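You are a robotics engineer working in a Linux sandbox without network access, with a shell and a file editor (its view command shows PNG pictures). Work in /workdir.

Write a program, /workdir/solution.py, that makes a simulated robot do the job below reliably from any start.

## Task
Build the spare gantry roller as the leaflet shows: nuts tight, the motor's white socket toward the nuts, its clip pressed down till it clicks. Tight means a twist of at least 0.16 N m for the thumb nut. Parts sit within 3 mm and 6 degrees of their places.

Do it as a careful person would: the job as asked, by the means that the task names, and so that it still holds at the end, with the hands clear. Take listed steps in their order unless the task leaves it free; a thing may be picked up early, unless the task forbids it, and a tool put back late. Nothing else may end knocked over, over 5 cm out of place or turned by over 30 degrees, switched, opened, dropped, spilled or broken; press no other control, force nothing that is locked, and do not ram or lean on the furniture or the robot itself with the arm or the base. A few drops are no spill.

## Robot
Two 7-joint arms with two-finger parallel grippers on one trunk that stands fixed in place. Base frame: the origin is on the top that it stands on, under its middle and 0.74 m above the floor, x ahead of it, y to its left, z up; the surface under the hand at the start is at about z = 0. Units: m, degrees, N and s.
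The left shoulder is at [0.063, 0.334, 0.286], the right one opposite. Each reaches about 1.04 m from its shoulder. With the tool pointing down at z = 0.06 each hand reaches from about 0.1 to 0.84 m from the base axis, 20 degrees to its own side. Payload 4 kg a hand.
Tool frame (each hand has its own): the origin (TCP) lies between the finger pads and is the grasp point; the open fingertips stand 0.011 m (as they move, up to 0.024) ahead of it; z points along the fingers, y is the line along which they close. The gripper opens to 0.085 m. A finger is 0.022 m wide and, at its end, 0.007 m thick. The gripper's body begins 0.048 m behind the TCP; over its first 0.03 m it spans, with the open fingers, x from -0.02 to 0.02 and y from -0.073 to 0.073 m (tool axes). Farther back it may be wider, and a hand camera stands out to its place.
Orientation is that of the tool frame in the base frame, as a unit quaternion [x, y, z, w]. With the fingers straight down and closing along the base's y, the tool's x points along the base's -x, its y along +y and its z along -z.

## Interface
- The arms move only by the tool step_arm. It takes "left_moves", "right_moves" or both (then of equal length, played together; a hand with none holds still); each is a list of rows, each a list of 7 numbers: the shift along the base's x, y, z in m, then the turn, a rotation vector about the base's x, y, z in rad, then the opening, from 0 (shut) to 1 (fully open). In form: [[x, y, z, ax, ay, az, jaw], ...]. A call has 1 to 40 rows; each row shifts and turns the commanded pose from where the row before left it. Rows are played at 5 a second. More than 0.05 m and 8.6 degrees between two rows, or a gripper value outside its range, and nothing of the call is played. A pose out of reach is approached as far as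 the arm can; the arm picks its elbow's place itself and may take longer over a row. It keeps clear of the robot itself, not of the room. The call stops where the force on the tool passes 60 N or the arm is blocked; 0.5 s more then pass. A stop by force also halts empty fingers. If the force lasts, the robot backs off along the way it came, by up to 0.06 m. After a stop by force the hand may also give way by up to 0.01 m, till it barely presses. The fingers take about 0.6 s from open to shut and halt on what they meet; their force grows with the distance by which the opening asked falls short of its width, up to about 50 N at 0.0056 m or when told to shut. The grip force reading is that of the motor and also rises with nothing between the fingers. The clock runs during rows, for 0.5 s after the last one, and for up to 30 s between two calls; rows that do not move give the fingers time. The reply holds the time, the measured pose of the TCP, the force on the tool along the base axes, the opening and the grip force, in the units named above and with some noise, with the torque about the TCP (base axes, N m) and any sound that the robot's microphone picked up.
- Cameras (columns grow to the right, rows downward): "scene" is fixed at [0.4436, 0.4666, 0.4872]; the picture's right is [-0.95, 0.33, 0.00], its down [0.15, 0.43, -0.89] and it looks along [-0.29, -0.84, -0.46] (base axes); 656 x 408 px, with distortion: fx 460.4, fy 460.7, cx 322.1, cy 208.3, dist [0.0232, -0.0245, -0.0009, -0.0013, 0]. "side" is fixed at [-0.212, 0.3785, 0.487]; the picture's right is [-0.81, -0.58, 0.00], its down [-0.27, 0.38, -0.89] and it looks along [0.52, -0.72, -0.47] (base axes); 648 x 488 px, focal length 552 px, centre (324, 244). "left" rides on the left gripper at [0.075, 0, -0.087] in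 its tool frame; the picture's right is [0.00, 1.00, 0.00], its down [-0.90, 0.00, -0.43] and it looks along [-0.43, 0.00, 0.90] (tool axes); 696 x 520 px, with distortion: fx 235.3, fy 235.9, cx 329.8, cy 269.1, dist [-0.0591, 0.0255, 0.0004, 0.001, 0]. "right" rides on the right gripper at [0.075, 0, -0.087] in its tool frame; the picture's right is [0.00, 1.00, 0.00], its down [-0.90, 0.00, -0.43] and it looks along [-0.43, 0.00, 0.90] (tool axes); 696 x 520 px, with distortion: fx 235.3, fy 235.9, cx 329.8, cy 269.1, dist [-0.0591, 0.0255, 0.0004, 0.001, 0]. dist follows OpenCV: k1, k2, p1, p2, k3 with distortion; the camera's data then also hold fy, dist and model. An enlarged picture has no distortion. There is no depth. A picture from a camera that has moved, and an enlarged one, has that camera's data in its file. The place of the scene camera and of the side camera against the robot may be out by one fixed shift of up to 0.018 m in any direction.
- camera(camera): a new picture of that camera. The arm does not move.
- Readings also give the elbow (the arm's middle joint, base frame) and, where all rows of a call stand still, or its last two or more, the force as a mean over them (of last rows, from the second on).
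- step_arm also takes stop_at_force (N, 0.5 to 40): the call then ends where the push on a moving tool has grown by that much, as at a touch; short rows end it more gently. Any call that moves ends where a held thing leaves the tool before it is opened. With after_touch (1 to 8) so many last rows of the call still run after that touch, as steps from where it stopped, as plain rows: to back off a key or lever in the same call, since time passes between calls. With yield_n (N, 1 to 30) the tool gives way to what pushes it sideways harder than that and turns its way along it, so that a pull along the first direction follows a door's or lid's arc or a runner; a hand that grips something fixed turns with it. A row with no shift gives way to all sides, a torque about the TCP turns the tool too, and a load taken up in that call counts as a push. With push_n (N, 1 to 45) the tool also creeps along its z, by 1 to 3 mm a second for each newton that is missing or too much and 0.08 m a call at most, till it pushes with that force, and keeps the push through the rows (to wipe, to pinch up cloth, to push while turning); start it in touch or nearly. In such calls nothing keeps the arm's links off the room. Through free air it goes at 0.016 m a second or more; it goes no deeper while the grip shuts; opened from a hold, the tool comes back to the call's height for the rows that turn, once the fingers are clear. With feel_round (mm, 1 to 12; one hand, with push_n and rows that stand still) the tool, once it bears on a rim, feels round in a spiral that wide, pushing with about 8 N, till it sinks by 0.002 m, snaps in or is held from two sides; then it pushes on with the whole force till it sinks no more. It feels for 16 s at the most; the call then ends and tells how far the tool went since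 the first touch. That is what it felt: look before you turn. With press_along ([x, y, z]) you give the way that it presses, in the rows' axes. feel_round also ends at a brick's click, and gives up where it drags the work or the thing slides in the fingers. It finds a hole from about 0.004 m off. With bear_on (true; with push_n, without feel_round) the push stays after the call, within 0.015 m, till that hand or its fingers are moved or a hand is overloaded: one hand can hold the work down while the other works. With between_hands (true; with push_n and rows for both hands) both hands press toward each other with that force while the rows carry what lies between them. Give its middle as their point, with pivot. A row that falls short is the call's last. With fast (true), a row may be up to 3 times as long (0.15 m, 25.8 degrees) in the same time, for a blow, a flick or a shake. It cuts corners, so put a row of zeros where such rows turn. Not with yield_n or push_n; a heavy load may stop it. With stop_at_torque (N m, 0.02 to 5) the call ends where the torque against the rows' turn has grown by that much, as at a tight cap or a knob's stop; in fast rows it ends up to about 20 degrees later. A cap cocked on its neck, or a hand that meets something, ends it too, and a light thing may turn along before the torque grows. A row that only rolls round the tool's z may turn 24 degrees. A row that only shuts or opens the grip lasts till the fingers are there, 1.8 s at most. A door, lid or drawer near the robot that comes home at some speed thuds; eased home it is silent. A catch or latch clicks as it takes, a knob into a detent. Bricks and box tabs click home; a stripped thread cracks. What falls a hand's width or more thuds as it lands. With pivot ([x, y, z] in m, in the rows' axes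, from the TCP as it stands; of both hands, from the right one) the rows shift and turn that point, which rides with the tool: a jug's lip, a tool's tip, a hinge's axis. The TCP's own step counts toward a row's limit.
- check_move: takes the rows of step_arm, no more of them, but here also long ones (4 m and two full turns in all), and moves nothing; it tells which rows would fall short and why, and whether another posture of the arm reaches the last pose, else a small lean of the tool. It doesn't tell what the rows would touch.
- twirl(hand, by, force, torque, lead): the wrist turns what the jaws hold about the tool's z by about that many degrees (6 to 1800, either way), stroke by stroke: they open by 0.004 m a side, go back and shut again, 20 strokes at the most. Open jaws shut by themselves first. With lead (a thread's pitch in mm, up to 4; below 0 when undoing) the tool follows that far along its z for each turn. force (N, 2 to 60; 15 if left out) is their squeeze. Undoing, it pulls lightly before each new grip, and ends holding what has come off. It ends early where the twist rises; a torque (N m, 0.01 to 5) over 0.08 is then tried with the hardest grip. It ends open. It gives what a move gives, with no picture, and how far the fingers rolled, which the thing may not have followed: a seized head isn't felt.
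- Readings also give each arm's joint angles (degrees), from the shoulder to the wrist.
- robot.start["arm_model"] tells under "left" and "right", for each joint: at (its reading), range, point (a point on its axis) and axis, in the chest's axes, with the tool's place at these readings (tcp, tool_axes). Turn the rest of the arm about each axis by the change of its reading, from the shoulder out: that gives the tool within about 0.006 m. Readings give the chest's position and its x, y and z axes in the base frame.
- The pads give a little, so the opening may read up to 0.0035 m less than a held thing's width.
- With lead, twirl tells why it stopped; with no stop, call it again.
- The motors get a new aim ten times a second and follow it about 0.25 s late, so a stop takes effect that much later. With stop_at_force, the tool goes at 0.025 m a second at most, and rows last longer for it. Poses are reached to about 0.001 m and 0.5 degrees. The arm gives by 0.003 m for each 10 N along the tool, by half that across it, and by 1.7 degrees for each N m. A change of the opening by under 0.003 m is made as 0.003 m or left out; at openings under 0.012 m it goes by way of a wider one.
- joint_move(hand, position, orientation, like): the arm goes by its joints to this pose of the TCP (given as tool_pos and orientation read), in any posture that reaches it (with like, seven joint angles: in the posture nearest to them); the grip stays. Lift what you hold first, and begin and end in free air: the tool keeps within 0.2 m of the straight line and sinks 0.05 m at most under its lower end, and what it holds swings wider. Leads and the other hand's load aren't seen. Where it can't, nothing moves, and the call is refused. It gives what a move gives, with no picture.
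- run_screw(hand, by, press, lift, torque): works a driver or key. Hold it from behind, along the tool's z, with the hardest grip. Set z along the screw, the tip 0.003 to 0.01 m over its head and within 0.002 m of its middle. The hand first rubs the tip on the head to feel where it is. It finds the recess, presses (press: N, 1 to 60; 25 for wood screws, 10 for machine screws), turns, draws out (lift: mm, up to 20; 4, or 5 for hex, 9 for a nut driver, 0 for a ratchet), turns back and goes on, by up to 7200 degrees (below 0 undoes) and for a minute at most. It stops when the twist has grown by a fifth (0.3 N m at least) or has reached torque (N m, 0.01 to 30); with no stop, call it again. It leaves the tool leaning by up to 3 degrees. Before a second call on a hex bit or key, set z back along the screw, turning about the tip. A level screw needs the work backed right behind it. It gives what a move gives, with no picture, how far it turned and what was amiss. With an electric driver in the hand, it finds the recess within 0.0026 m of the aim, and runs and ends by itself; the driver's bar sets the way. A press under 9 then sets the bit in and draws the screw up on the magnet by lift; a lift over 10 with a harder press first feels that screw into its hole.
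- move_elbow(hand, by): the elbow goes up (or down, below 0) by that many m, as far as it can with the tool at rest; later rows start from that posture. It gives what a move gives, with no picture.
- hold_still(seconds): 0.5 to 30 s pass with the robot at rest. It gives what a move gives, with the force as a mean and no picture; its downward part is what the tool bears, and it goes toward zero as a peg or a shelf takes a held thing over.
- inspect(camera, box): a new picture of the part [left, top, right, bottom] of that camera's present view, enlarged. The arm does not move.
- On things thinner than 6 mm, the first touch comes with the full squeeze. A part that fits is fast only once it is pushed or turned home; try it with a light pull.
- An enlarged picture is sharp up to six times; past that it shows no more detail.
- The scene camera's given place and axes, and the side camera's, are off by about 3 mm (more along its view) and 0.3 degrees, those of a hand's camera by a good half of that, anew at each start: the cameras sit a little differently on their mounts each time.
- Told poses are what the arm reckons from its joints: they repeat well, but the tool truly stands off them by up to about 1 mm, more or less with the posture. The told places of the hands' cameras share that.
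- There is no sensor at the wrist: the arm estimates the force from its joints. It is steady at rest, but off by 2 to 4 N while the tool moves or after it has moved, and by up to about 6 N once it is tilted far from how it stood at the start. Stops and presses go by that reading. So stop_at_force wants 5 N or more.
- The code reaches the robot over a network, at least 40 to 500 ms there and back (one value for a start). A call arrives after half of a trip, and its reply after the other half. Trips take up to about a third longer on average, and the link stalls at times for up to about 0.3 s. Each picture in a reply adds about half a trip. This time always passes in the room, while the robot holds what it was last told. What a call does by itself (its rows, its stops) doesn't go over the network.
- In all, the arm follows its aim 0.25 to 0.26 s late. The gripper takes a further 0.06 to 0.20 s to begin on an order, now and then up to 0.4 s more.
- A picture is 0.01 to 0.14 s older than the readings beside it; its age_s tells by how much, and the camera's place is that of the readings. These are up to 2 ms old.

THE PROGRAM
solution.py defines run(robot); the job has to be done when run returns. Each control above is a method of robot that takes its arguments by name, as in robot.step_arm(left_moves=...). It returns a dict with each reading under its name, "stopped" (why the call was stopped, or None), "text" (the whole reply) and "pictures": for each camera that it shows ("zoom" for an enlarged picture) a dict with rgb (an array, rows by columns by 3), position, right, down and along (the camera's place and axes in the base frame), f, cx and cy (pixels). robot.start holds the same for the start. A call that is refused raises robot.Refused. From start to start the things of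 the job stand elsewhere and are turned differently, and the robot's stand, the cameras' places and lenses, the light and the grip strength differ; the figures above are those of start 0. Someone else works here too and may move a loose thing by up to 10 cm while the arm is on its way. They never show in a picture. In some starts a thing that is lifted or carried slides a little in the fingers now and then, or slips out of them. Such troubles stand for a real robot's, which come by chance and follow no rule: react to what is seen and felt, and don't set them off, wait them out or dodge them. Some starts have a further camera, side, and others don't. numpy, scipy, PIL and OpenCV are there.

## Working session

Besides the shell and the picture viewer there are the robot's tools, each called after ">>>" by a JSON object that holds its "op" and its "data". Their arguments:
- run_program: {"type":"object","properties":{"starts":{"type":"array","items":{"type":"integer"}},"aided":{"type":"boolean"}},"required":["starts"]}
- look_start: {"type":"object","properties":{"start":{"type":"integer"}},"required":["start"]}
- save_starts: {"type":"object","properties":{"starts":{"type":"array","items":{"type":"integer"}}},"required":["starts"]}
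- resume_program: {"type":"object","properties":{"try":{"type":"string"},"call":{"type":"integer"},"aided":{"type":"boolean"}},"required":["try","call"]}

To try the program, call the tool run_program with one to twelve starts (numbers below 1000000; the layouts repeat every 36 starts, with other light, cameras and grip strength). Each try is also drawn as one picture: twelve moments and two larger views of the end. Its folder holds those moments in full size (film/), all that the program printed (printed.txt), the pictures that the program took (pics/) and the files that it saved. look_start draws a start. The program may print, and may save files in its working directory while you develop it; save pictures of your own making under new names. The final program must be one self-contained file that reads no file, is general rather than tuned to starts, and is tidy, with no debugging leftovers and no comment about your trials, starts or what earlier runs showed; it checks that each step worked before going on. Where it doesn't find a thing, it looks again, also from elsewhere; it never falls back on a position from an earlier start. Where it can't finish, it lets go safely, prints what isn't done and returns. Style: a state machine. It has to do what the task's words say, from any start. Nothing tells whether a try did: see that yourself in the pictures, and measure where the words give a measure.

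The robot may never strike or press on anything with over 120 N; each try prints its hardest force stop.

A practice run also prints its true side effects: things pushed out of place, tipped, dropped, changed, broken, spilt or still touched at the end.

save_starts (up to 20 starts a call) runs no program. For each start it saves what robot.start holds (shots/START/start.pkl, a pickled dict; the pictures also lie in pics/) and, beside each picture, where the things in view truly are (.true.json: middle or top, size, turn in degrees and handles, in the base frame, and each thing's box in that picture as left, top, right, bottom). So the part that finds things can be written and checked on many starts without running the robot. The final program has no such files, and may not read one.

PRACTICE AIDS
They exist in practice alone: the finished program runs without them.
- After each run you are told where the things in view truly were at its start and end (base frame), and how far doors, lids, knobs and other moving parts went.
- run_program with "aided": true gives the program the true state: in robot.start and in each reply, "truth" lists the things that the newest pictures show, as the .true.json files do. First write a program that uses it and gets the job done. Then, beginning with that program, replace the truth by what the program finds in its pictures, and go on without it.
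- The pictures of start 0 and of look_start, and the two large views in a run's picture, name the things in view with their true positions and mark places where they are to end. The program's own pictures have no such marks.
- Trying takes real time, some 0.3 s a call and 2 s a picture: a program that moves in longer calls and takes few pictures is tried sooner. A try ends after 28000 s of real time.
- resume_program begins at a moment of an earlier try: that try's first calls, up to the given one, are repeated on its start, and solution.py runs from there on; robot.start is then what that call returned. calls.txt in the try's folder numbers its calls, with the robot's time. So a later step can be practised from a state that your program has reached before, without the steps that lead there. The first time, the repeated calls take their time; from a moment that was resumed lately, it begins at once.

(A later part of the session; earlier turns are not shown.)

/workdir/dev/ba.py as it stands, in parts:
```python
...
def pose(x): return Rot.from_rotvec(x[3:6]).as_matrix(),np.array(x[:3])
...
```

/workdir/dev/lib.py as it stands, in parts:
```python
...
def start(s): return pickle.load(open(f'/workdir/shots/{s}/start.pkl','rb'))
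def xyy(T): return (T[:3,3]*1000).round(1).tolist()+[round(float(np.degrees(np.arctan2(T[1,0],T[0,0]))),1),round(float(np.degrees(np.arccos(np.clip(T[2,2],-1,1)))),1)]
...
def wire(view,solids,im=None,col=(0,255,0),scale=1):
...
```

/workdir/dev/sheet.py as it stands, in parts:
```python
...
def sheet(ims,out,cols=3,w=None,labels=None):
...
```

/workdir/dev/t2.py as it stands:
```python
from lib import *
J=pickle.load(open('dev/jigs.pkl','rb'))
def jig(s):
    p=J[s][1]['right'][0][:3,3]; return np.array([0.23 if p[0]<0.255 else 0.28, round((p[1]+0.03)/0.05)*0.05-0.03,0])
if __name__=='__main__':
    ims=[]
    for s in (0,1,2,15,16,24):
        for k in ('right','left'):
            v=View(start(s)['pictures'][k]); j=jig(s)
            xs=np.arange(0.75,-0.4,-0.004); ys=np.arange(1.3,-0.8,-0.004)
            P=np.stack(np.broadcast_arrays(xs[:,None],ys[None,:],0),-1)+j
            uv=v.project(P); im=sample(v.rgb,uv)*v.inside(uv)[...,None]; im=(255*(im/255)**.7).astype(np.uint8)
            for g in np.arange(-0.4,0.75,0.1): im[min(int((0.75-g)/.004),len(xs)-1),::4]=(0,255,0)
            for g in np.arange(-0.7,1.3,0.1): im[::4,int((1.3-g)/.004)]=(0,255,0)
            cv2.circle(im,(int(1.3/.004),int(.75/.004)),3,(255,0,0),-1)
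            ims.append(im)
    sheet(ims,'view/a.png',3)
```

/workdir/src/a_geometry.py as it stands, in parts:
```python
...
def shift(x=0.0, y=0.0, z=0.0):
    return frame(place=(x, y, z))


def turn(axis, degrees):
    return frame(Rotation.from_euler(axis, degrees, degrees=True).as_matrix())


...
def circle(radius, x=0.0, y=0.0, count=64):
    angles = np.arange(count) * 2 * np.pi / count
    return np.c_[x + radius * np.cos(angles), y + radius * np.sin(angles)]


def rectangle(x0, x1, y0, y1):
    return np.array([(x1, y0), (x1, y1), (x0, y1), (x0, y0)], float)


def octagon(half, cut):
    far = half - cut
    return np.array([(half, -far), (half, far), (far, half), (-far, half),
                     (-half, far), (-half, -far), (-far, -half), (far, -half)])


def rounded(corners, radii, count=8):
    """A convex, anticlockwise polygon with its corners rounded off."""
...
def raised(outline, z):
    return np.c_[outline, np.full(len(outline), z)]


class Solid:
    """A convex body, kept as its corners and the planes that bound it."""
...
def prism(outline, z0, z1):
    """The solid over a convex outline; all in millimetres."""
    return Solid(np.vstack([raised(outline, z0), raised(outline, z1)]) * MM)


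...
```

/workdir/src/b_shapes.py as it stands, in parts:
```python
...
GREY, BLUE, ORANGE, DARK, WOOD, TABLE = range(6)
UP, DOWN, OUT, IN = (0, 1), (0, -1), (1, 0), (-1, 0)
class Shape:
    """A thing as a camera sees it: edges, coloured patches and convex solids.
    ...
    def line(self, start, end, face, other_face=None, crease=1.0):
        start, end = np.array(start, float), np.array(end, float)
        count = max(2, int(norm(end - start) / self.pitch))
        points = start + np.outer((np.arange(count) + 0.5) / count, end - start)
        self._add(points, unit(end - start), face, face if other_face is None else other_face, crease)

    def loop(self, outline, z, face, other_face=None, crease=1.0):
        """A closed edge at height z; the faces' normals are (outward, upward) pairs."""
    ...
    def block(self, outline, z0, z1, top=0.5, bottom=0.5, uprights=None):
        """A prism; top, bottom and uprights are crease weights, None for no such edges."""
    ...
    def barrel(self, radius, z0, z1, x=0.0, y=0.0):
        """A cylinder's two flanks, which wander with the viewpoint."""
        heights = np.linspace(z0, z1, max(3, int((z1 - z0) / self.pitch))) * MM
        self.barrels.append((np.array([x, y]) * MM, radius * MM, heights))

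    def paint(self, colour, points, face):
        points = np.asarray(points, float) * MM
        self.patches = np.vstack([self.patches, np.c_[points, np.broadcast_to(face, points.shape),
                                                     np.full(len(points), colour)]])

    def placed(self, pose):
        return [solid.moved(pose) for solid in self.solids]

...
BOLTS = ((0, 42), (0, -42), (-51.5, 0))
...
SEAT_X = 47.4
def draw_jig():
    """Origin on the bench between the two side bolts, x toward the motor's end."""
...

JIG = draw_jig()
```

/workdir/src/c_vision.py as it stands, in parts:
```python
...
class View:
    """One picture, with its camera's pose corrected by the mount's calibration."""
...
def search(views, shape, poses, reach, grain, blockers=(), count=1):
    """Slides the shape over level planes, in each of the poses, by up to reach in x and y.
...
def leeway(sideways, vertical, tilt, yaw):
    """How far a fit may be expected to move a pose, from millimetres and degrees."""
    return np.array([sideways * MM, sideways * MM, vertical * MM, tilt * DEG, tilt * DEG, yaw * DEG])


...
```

View /workdir/view/a.png

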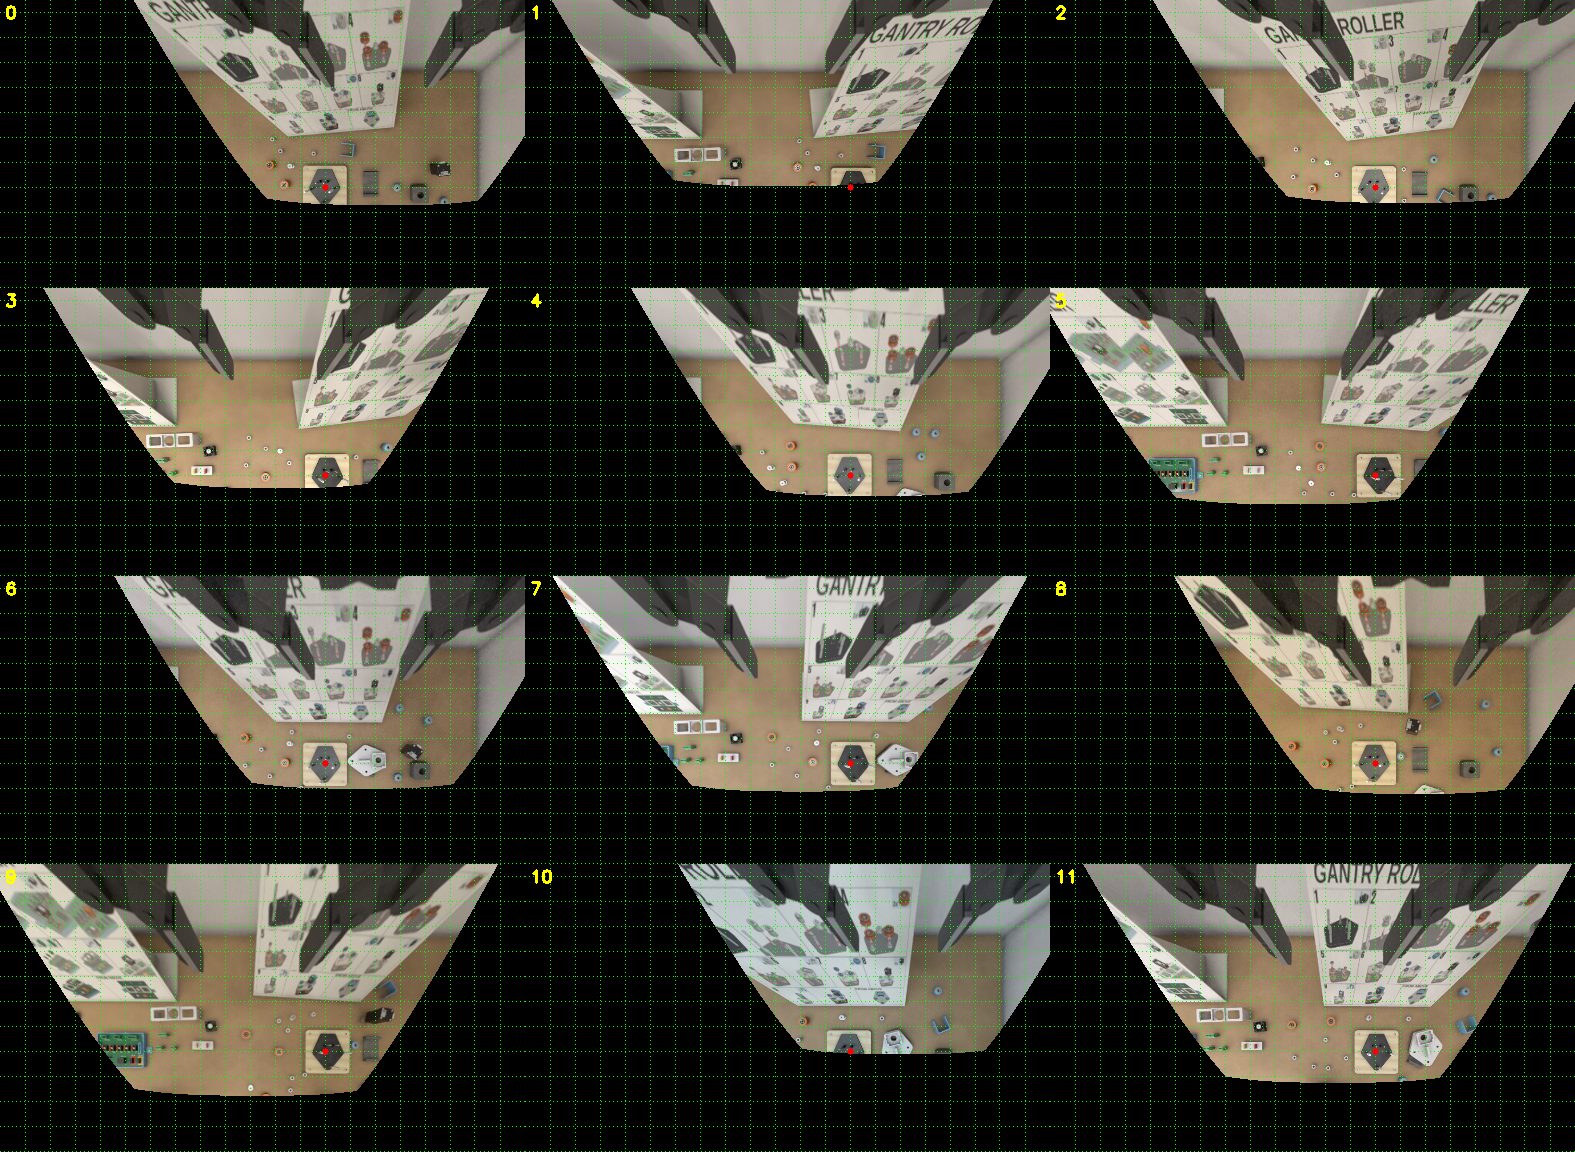

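View /workdir/view/b.png

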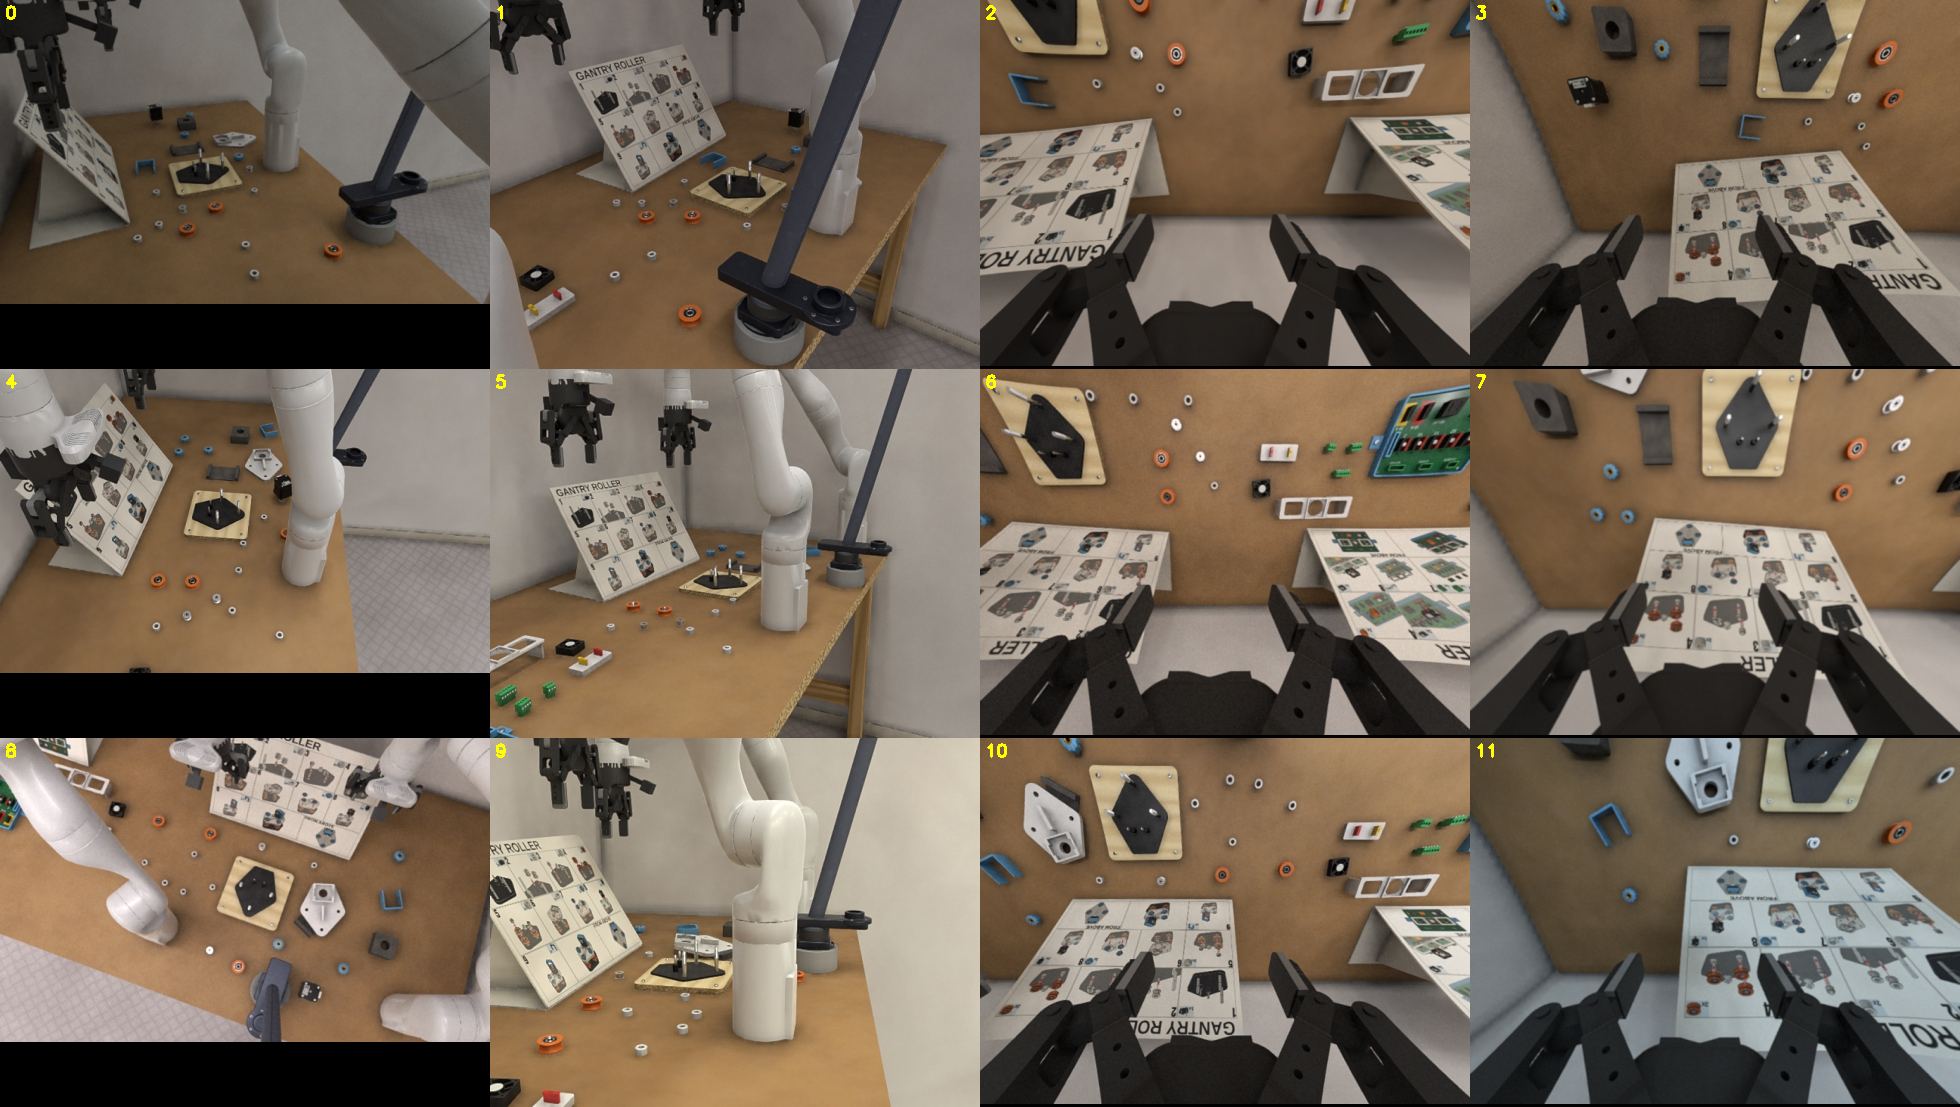

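```bash
cd /workdir && cat > dev/t3.py <<'E'
from t2 import *
def leaf(w,h,lean):
    s=Shape('leaflet',8); up=np.array([np.sin(lean*DEG),0,np.cos(lean*DEG)]); n=(-up[2],0,up[0])
    a,b=np.array([0,w/2,1]),np.array([0,-w/2,1])
    for p,q in((a,b),(a,a+h*up),(b,b+h*up),(a+h*up,b+h*up)): s.line(p,q,n)
    s.solids.append(Solid(np.array([a,b,a+h*up,b+h*up,a+(190,0,0),b+(190,0,0)])*MM))
    return s
def foot():
    s=Shape('foot',5); lean=30; up=np.array([np.sin(lean*DEG),0,np.cos(lean*DEG)]); n=(0,0,1)
    a,b=np.array([0,210,1]),np.array([0,-210,1])
    for p,q in((a,b),(a,a+50*up),(b,b+50*up)): s.line(p,q,n)
    s.solids.append(box(0,10,-210,210,-5,0))
    s.paint(GREY,[(7,y,12) for y in np.linspace(-200,200,15)],n)
    s.paint(TABLE,[(-10,y,0) for y in np.linspace(-200,200,11)]+[(x,y,0) for x in(0,5) for y in(-222,222)],n)
    return s
ims=[]
for s in (0,2,15,24):
    st=start(s); V=[View(st['pictures'][k]) for k in('left','right','side')]
    c=search(V[:2],foot(),[shift(*(jig(s)+(0.2,0,0)))@turn('z',a) for a in range(-12,13,2)],(0.1,0.15),0.004,count=2)
    best=max(((f.support,h,l,xyy(f.pose),f.pose) for h in (280,297,310) for l in(20,25,28,30,33,35) for f in [fit(V[:2],leaf(420,h,l),c[0][1],leeway(10,.1,.1,2),[10,6,4,3])]),key=lambda a:a[0])
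    print(s,[round(a,2) for a,_ in c],xyy(c[0][1]),best[:4])
    ims+=[wire(v,leaf(420,*best[1:3]).placed(best[4])) for v in V]
sheet(ims,'view/a.png',3,w=600)
E
python dev/t3.py
```

```text
0 [0.88, 0.63] [500.0, -394.0, 0.0, 6.0, 0.0] (np.float64(0.44250674229098014), 280, 30, [498.6, -393.3, -0.0, 4.7, 0.2])
2 [0.96, 0.67] [472.0, 182.0, 0.0, -4.0, 0.0] (np.float64(0.4451523880899891), 280, 28, [474.8, 180.6, 0.0, -4.2, 0.1])
15 [0.96, 0.68] [448.0, -46.0, 0.0, 0.0, 0.0] (np.float64(0.3443459411837825), 297, 30, [446.8, -44.6, 0.1, -0.3, 0.2])
24 [0.96, 0.69] [410.0, 112.0, 0.0, 0.0, 0.0] (np.float64(0.42256488857737484), 297, 28, [413.5, 114.0, -0.0, -0.2, 0.1])
```

View /workdir/view/a.png

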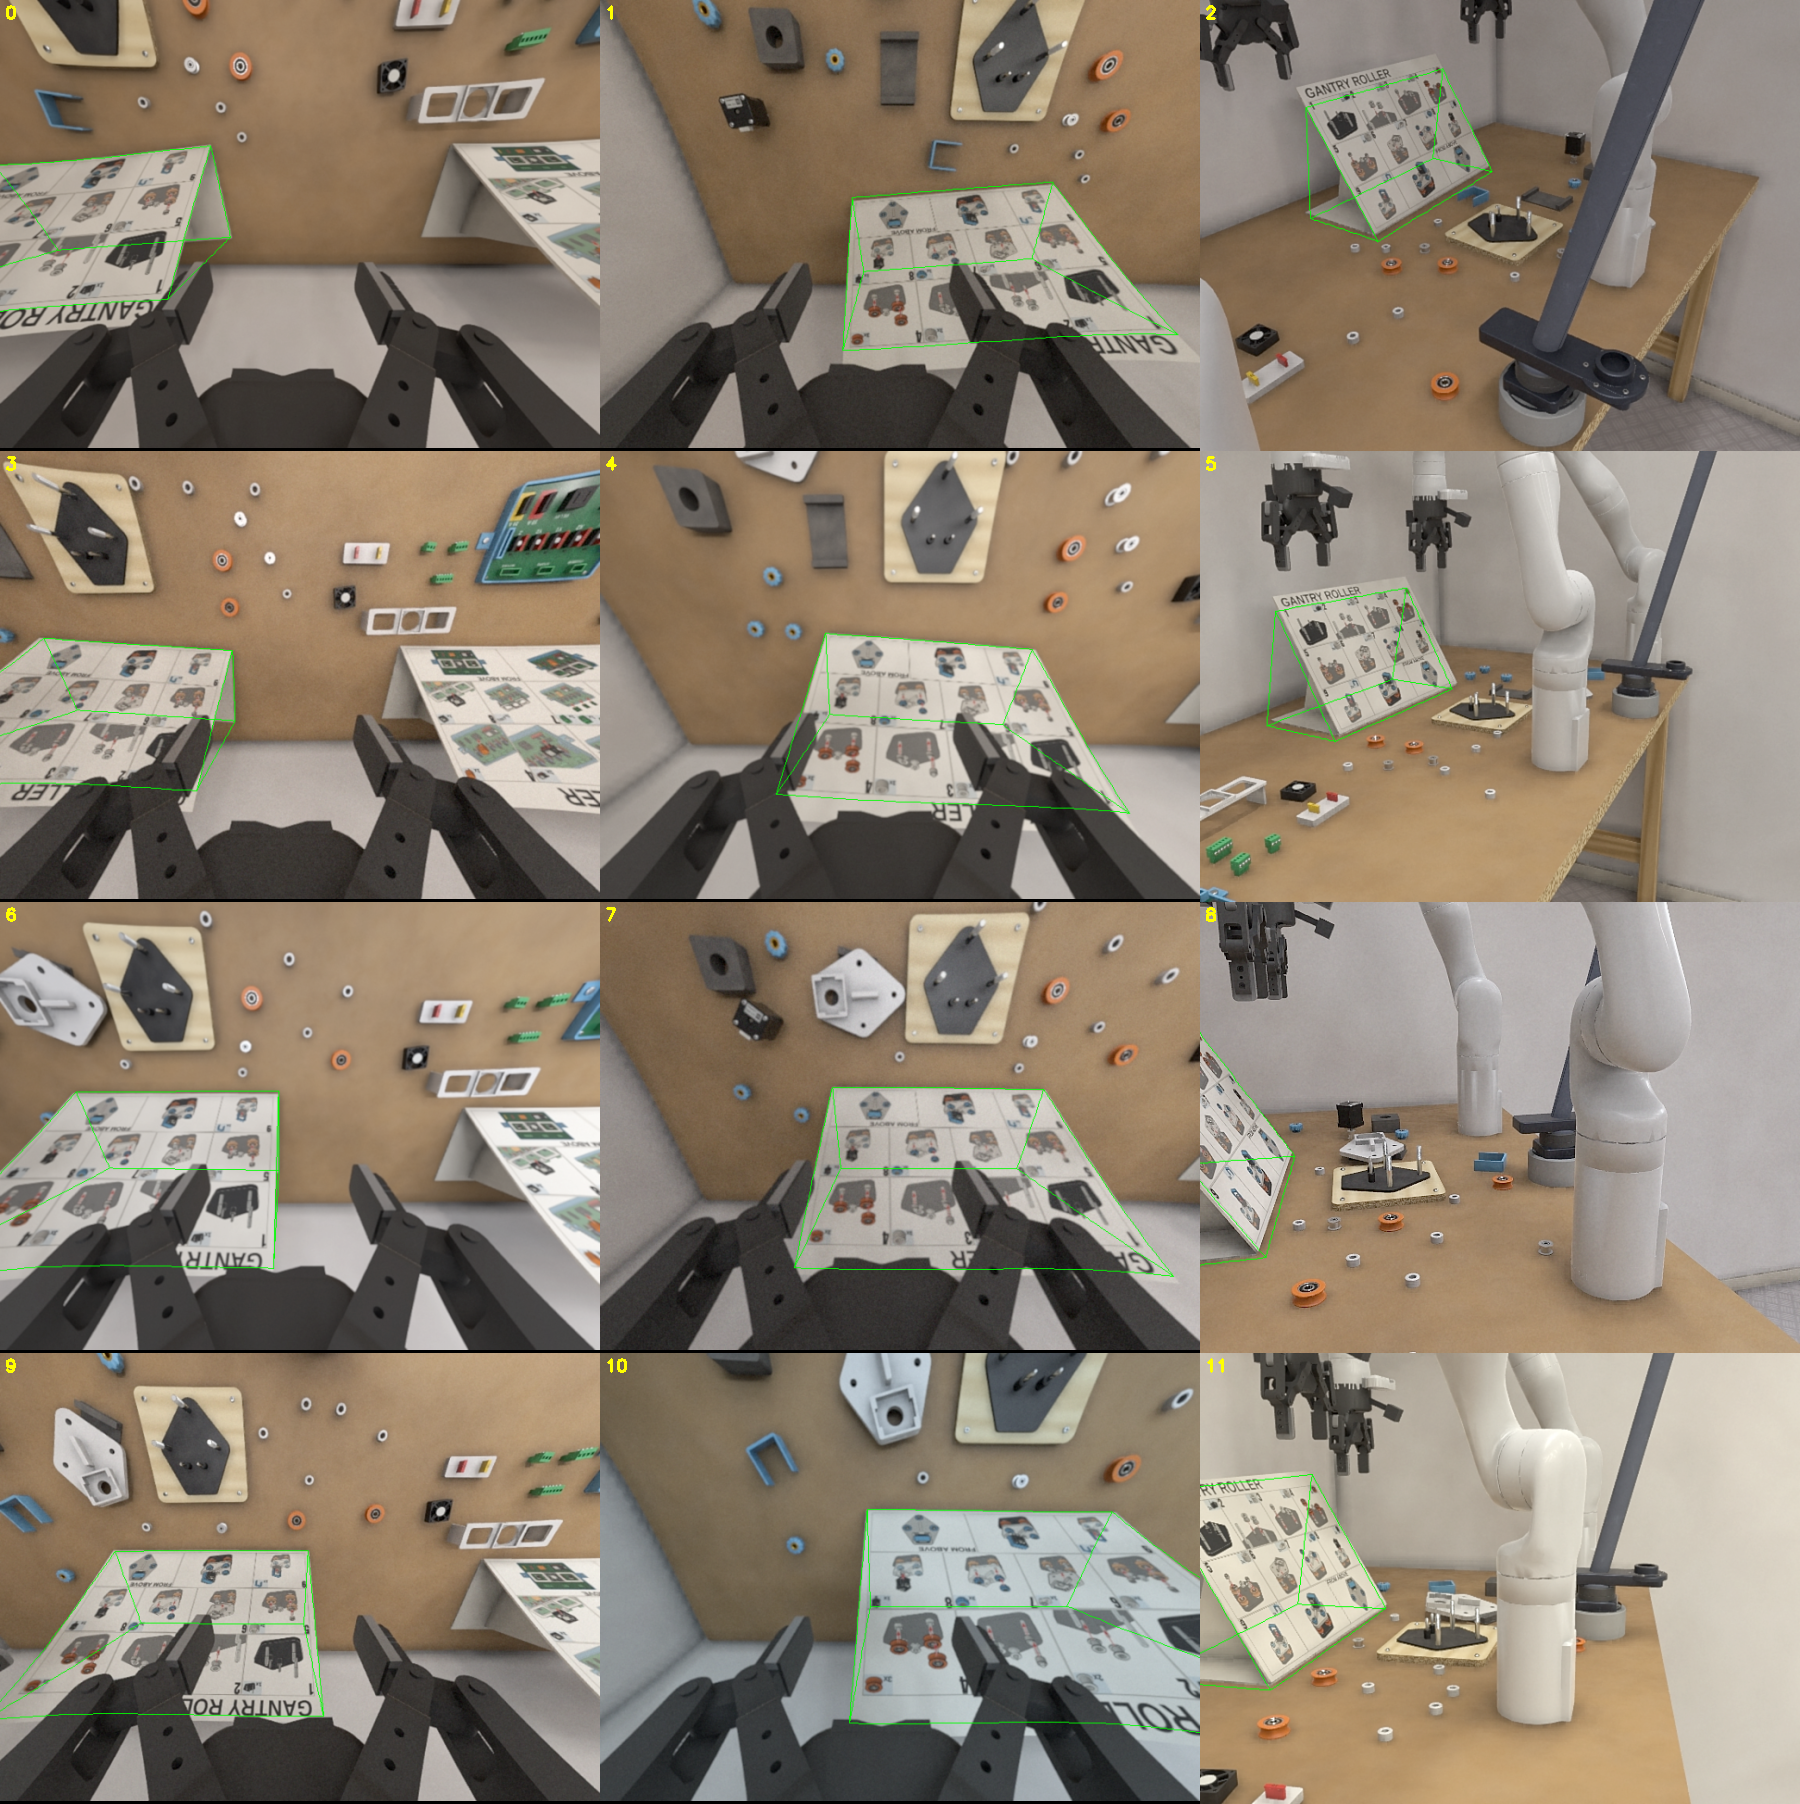

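```bash
cd /workdir && python - <<'E'
s=open('src/b_shapes.py').read()
s=s[:s.index('JIG = draw_jig()')]
s+='''def draw_leaflet():
    """Origin in the middle of the lower edge; only the foot's edges and colours are drawn."""
    leaflet = Shape("leaflet", 5)
    slope = np.array([0.5, 0, 0.866])
    ends = np.array([(0, 210, 1), (0, -210, 1)])
    leaflet.line(*ends, (0, 0, 1))
    for end in ends:
        leaflet.line(end, end + 50 * slope, (0, 0, 1))
    leaflet.solids.append(Solid(np.vstack([ends, ends + 318 * slope, ends + (190, 0, 0)]) * MM))
    leaflet.paint(GREY, [(7, y, 12) for y in np.linspace(-200, 200, 15)], (0, 0, 1))
    leaflet.paint(TABLE, [(-10, y, 0) for y in np.linspace(-200, 200, 11)], (0, 0, 1))
    leaflet.paint(TABLE, [(x, y, 0) for x in (0, 5) for y in (-222, 222)], (0, 0, 1))
    return leaflet


def draw_both_ends(shape, half_height, rims, patches):
    """Rims as (radius, depth, face, other face, crease) and patches as (colour, radius)."""
    for side in (1, -1):
        for radius, depth, face, other, crease in rims:
            shape.loop(circle(radius), side * (half_height - depth),
                       (face[0], side * face[1]), (other[0], side * other[1]), crease)
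        for colour, radius in patches:
            shape.paint(colour, raised(circle(radius, count=10), side * half_height), (0, 0, side))


BEVEL, COUNTERSINK = (0.7, 0.7), (-0.7, 0.7)


def draw_spacer():
    spacer = Shape("spacer", 1.2)
    spacer.solids.append(prism(circle(8, count=12), -5, 5))
    draw_both_ends(spacer, 5, [(8, 0.7, BEVEL, OUT, 0.3), (7.3, 0, UP, BEVEL, 0.2),
                               (5, 0, UP, COUNTERSINK, 0.3), (4.2, 0.7, COUNTERSINK, IN, 0.8)], [(GREY, 6.2)])
    spacer.barrel(8, -3.5, 3.5)
    for face in raised(circle(1, count=8), 0):
        spacer.paint(GREY, [8 * face], face)
    return spacer


def draw_idler():
    idler = Shape("idler", 1.2)
    idler.solids += [prism(circle(radius, count=12), z0, z1) for radius, z0, z1 in ((9, 4, 6), (6.5, -6, 6), (9, -6, -4))]
    draw_both_ends(idler, 6, [(9, 0, UP, OUT, 0.7), (4.75, 0, UP, UP, 0.6), (4.25, 0, UP, UP, 0.6),
                              (2.45, 0, UP, IN, 1.5)], [(GREY, 7), (GREY, 3.4)])
    idler.loop(circle(9), -5, UP, OUT, 0)
    idler.loop(circle(9), 5, DOWN, OUT, 0)
    return idler


def draw_wheel():
    wheel = Shape("wheel", 2)
    wheel.solids += [prism(circle(radius, count=16), z0, z1)
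                     for radius, z0, z1 in ((16.9, 4.5, 7), (13, -7, 7), (16.9, -7, -4.5))]
    draw_both_ends(wheel, 7, [(16.9, 0.6, BEVEL, OUT, 0.2), (10.8, 0, UP, UP, 1), (9.1, 0, UP, UP, 1),
                              (5.9, 0, UP, UP, 1), (4.2, 0, UP, IN, 0.5)], [(ORANGE, 13), (ORANGE, 15), (DARK, 7.5)])
    for face in raised(circle(1, count=8), 0):
        wheel.paint(ORANGE, [14 * face], face)
    return wheel


def draw_nut():
    """The brass insert shows at +z; the ten lobes are left out of the outline."""
    nut = Shape("nut", 1.2)
    nut.solids += [prism(circle(14.2, count=16), -3.7, 9), prism(circle(9, count=12), -9, -3.7)]
    nut.loop(circle(7), 9, UP, UP, 1)
    nut.loop(circle(4.45), 9, UP, COUNTERSINK, 1)
    nut.loop(circle(13.5, count=20), 8, UP, OUT, 0)
    nut.rims[-70:, 12] = 0
    nut.paint(BLUE, raised(circle(10, count=12), 9), (0, 0, 1))
    nut.paint(ORANGE, raised(circle(5.7, count=6), 9), (0, 0, 1))
    return nut


def draw_plate():
    """Origin on the top face, between the side holes; axes as on the jig."""
    plate = Shape("plate", 3)
    corners = [(73.5, -28), (73.5, 28), (-2.6, 61.7), (-78, 0), (-2.6, -61.7)]
    plate.block(rounded(corners, [6, 6, 17.3, 17, 17.3]), -8.8, 0, top=0.4, bottom=0.4)
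    for x, y in BOLTS:
        plate.loop(circle(4.3, x, y), 0, UP, UP, 1.5)
    plate.loop(circle(11.6, SEAT_X, 0), 0, UP, UP, 0.7)
    plate.loop(rectangle(SEAT_X - 24.65, SEAT_X + 24.65, -28.5, 28.5), 9.2, UP, OUT, 0.6)
    for side in (1, -1):
        near, far = sorted(SEAT_X + side * np.array([21.5, 24.65]))
        plate.solids.append(box(near, far, -28.5, 28.5, -2, 9.2))
        plate.solids.append(box(SEAT_X - 24.65, SEAT_X + 24.65, *sorted((side * 25.2, side * 28.5)), -2, 9.2))
        plate.line((SEAT_X + side * 21.5, -20, 9.2), (SEAT_X + side * 21.5, 20, 9.2), (0, 0, 1), crease=0.6)
        plate.line((SEAT_X - 9, side * 25.2, 9.2), (SEAT_X + 9, side * 25.2, 9.2), (0, 0, 1), crease=0.6)
    plate.solids.append(box(-28, 15, -4, 4, -2, 12))
    plate.paint(GREY, [(x, side * y, 0) for side in (1, -1) for x, y in
                       ((-62, 2), (-42, 14), (-25, 28), (-20, 14), (0, 16), (-10, 44), (0, 30), (13, 44), (30, 38))], (0, 0, 1))
    return plate


def draw_motor():
    """Origin in the middle of the front face, z toward the back, the socket on the -x side."""
    motor = Shape("motor", 2.5)
    motor.block(octagon(20.9, 2.7), 0, 9, top=None, bottom=0.1, uprights=0)
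    motor.block(octagon(20.5, 5), 9, 38, top=None, bottom=None, uprights=0)
    motor.block(octagon(20.9, 2.7), 38, 48, top=0.1, bottom=None, uprights=0)
    motor.solids += [prism(circle(7.9, count=10), -28, 0), box(-26.9, -20, -8, 8, 36, 46)]
    motor.barrel(7.9, -24, -11)
    for x, y in itertools.product((15.5, -15.5), repeat=2):
        motor.loop(circle(2.8, x, y), 48, UP)
    motor.loop(rectangle(5, 17.5, -11.5, 11.5), 48, UP)
    for y in (-8, 8):
        motor.line((-26.9, y, 37), (-26.9, y, 45), (-1, 0, 0), (0, np.sign(y), 0), 0.4)
        motor.line((-26, y, 46), (-21.5, y, 46), (0, 0, 1), (0, np.sign(y), 0), 0.4)
    for z, face in ((36, -1), (46, 1)):
        motor.line((-26.9, -7, z), (-26.9, 7, z), (-1, 0, 0), (0, 0, face), 0.4)
    motor.paint(GREY, [(-24, y, 46) for y in (-5, 0, 5)] + [(16, y, 48) for y in (-9, 0, 9)], (0, 0, 1))
    motor.paint(DARK, [(x, y, 48) for x in (-15, -7, 0) for y in (-9, 9)], (0, 0, 1))
    motor.paint(GREY, [(-26.9, y, z) for y in (-7, 0, 7) for z in (36.7, 45.3)], (-1, 0, 0))
    for face, across in zip(raised(circle(1, count=4), 0), raised(np.roll(circle(1, count=4), 1, 0), 0)):
        motor.paint(DARK, [20.6 * face + k * across + (0, 0, z) for k in (-12, 12) for z in (5, 24, 43)], face)
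        motor.paint(GREY, [7 * face + (0, 0, -14)], face)
    for y in (-8, 8):
        motor.paint(GREY, [(-24, y, z) for z in (38, 41, 44)], (0, np.sign(y), 0))
    return motor


def draw_clip():
    """Origin between the tips of the legs, z toward the bridge, y from leg to leg."""
    clip = Shape("clip", 2)
    outer, inner, top, under, half = 24.65, 21.75, 52.2, 48.3, 9.9
    clip.solids += [box(-half, half, inner, outer, 0, top), box(-half, half, -outer, -inner, 0, top),
                    box(-half, half, -outer, outer, under, top)]
    for x, side in itertools.product((1, -1), repeat=2):
        flank = (x, 0, 0)
        clip.line((x * half, side * outer, 3), (x * half, side * outer, top - 3), flank, (0, side, 0), 0.4)
        clip.line((x * half, side * inner, 3), (x * half, side * inner, under - 8), flank, (0, -side, 0), 0.4)
        clip.line((x * half, side, top), (x * half, side * (outer - 3), top), flank, (0, 0, 1), 0.4)
        clip.line((x * half, 0, under), (x * half, side * 11, under), flank, (0, 0, -1), 0.4)
        clip.paint(BLUE, [(x * half, side * 23.2, z) for z in (6, 18, 30, 42)] + [(x * half, side * 10, 50.2)], flank)
        clip.paint(BLUE, [(x * 5, side * outer, z) for z in (10, 40)], (0, side, 0))
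        clip.paint(BLUE, [(x * 5, side * inner, z) for z in (10, 30)], (0, -side, 0))
        clip.paint(BLUE, [(x * 5, side * y, top) for y in (6, 18)], (0, 0, 1))
        clip.line((x, side * outer, top - 0.6), (x * 9, side * outer, top - 0.6), (0, side, 0), (0, 0, 1), 0.2)
        clip.line((x, side * 23.2, 0), (x * 9, side * 23.2, 0), (0, side, 0.1), (0, -side, 0.1))
    return clip


JIG, LEAFLET = draw_jig(), draw_leaflet()
SPACER, IDLER, WHEEL, NUT = draw_spacer(), draw_idler(), draw_wheel(), draw_nut()
PLATE, MOTOR, CLIP = draw_plate(), draw_motor(), draw_clip()
'''
open('src/b_shapes.py','w').write(s)
E
cat > dev/t4.py <<'E'
from t2 import *
mast=[prism(circle(55,count=12),0,42),prism(circle(48,count=12),42,75),box(-110,75,-28,28,75,105),
      Solid(np.vstack([raised(rectangle(-5,30,-16,16),100),raised(rectangle(-205,-170,-16,16),700)])*MM)]
bases=[prism(circle(46,60,y,count=12),0,180) for y in(330,-330)]
ims=[]
for s,k in ((0,'scene'),(0,'side'),(24,'scene'),(24,'side'),(15,'side'),(2,'side')):
    v=View(start(s)['pictures'][k]); v.pose[:3,3]+=jig(s)-J[s][1][k][0][:3,3] if k=='scene' else 0; ims.append(wire(v,mast+bases,scale=1))
sheet(ims,'view/a.png',3)
E
python dev/t4.py
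```

```text
(no output)
```

View /workdir/view/a.png

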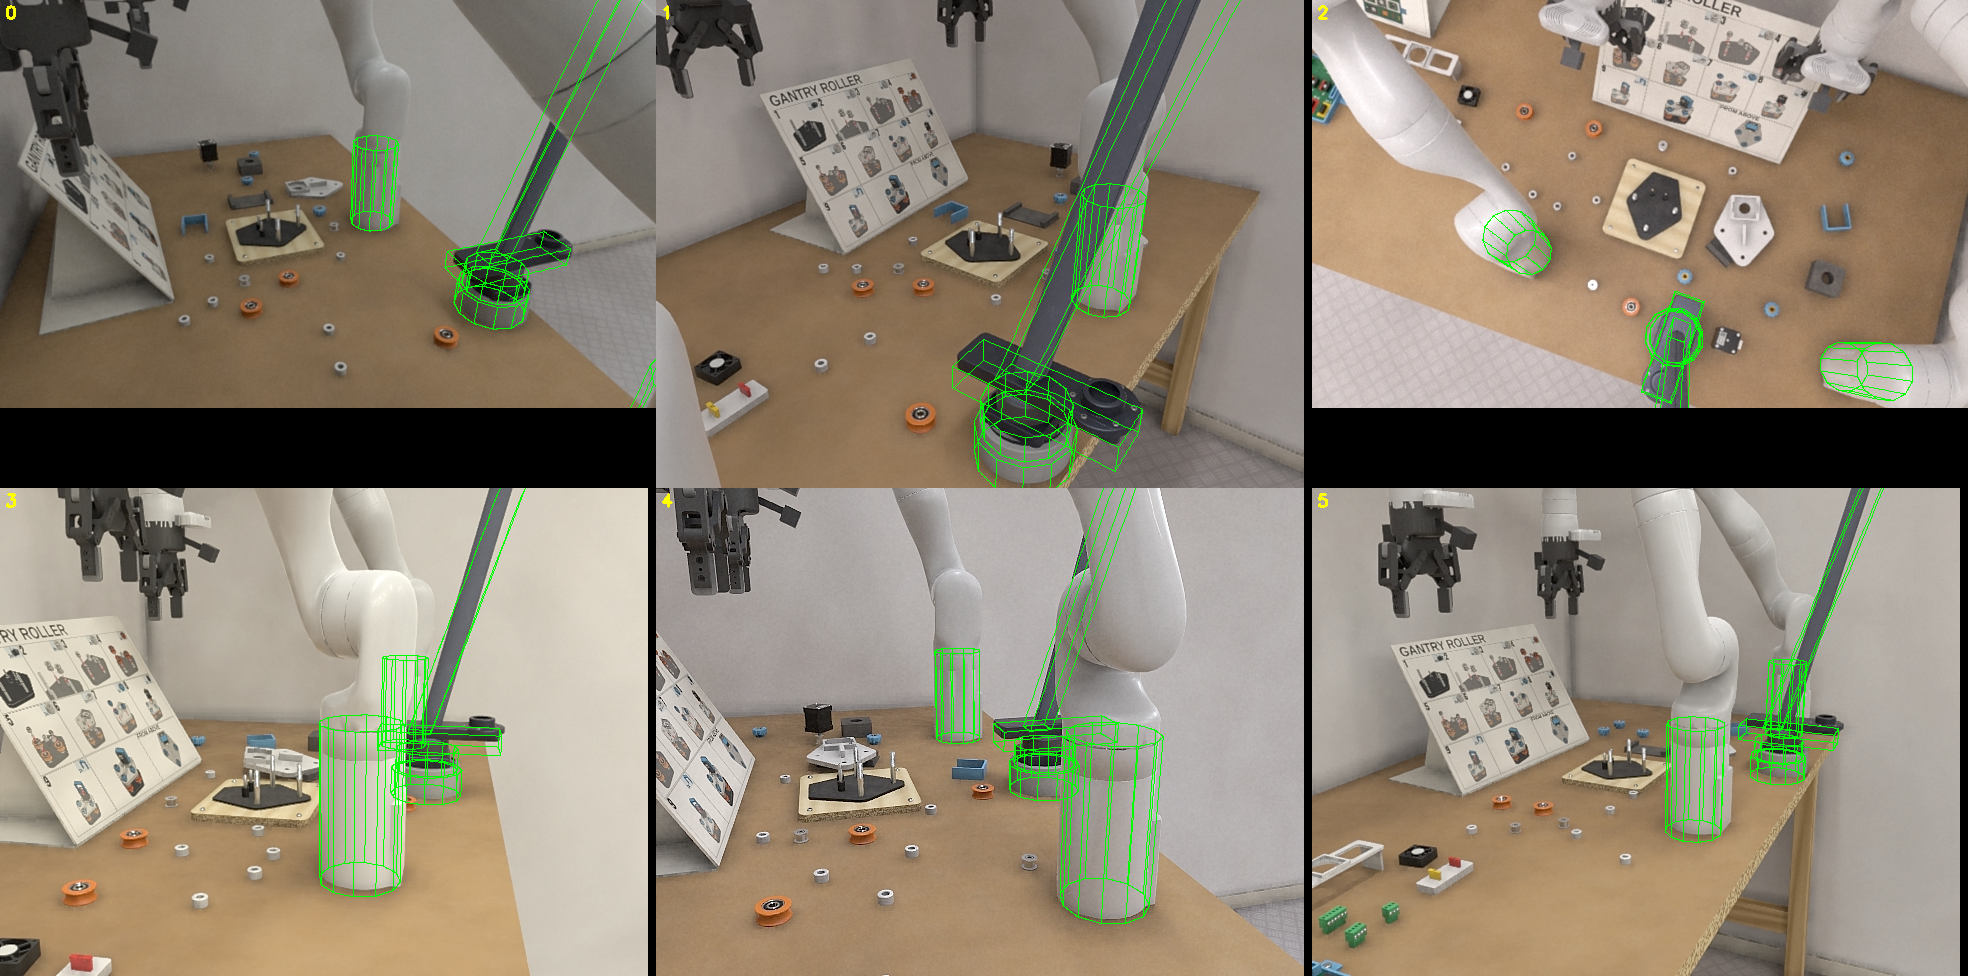

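```bash
cd /workdir && python - <<'E'
import pickle
s=pickle.load(open('shots/0/start.pkl','rb'))
print(s['arm_model']['left']); print([k for k in s])
E
grep -n -A14 "## step_arm" runs/007_start15/log.txt | head -40; ls runs/007_start15/pics | head; cat runs/007_start15/pics/$(ls runs/007_start15/pics | grep json | sed -n 12p)
```

```text
{'at': [33.43, 46.4, -15.19, 36.21, 11.11, 98.25, 137.56], 'range': [[-175.0, 175.0], [-126.0, 126.0], [-175.0, 175.0], [2.0, 145.0], [-175.0, 175.0], [-117.0, 117.0], [-175.0, 175.0]], 'point': [[0.06, 0.33, -0.1283], [0.063, 0.3345, 0.0], [0.1936, 0.2559, 0.1451], [0.3164, 0.1674, 0.2914], [0.4643, 0.0238, 0.3225], [0.5416, -0.0471, 0.3377], [0.5416, -0.0471, 0.1703]], 'axis': [[0.0, 0.0, -1.0], [0.5509, 0.8346, 0.0], [0.6044, -0.399, 0.6896], [0.6825, 0.7059, -0.1898], [0.7305, -0.6677, 0.1435], [0.6746, 0.7382, 0.001], [0.0008, 0.0006, -1.0]], 'slides': [False, False, False, False, False, False, False], 'tcp': [0.5417, -0.047, 0.0282], 'tool_axes': [[-1.0, -0.0003, -0.0008], [-0.0003, 1.0, 0.0006], [0.0008, 0.0006, -1.0]]}
['stopped', 'text', 'time_s', 'left_tool_pos', 'left_orientation', 'left_force', 'left_wrist_torque', 'left_finger_gap', 'left_grasp_force', 'left_joint angles', 'left_elbow', 'right_tool_pos', 'right_orientation', 'right_force', 'right_wrist_torque', 'right_finger_gap', 'right_grasp_force', 'right_joint angles', 'right_elbow', 'chest position', 'chest axes', 'pictures', 'arm_model']
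85:## step_arm {} real 1.1
86-time_s: 26.3
87-left_tool_pos: [0.3298, 0.0499, 0.2697]
88-left_orientation: [1.0, -0.002, 0.0, 0.001]
89-left_force: [-0.4, 0.2, 2.1]
90-left_mean force: [-0.33, 0.2, 2.06]
91-left_wrist_torque: [-0.07, -0.29, -0.05]
92-left_finger_gap: 0.0853
93-left_grasp_force: 0.0
94-left_joint angles: [21.8, 15.8, -30.9, 97.6, 8.6, 68.8, -54.7]
95-left_elbow: [0.1658, 0.294, 0.6911]
96-right_tool_pos: [0.3298, -0.2, 0.2701]
97-right_orientation: [0.598, -0.598, -0.376, -0.378]
98-right_force: [-2.3, -0.2, -0.2]
99-right_mean force: [-2.34, -0.37, -0.22]
--
156:## step_arm {} real 1.0
157-time_s: 36.1
158-left_tool_pos: [0.3301, 0.05, 0.2701]
159-left_orientation: [0.709, -0.705, 0.001, -0.001]
160-left_force: [-0.7, -0.7, 2.2]
161-left_mean force: [-0.65, -0.74, 2.11]
162-left_wrist_torque: [0.16, -0.2, -0.12]
163-left_finger_gap: 0.0853
164-left_grasp_force: 0.0
165-left_joint angles: [20.3, 16.3, -33.1, 97.4, 9.5, 69.1, 34.0]
166-left_elbow: [0.1701, 0.296, 0.6909]
167-right_tool_pos: [0.3299, -0.2, 0.2701]
168-right_orientation: [0.598, -0.598, -0.376, -0.378]
169-right_force: [-2.3, -0.4, -0.2]
170-right_mean force: [-2.35, -0.4, -0.19]
--
208:## step_arm {} real 1.0
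209-time_s: 41.3
210-left_tool_pos: [0.3301, 0.05, 0.27]
211-left_orientation: [-0.706, 0.708, -0.001, 0.001]
212-left_force: [-0.7, -0.1, 1.7]
213-left_mean force: [-0.74, -0.08, 1.76]
214-left_wrist_torque: [0.05, -0.2, -0.13]
215-left_finger_gap: 0.0513
000_left.json
000_left.png
000_right.json
000_right.png
000_scene.json
000_scene.png
000_side.json
000_side.png
010_right.json
010_right.png
{"position": [0.3304, -0.025, 0.3574], "right": [-1.0, 0.0028, -0.0004], "down": [0.0023, 0.9031, 0.4293], "along": [0.0017, 0.4293, -0.9031], "f": 671.9, "cx": 349.7, "cy": 110.3, "age_s": 0.023}
```

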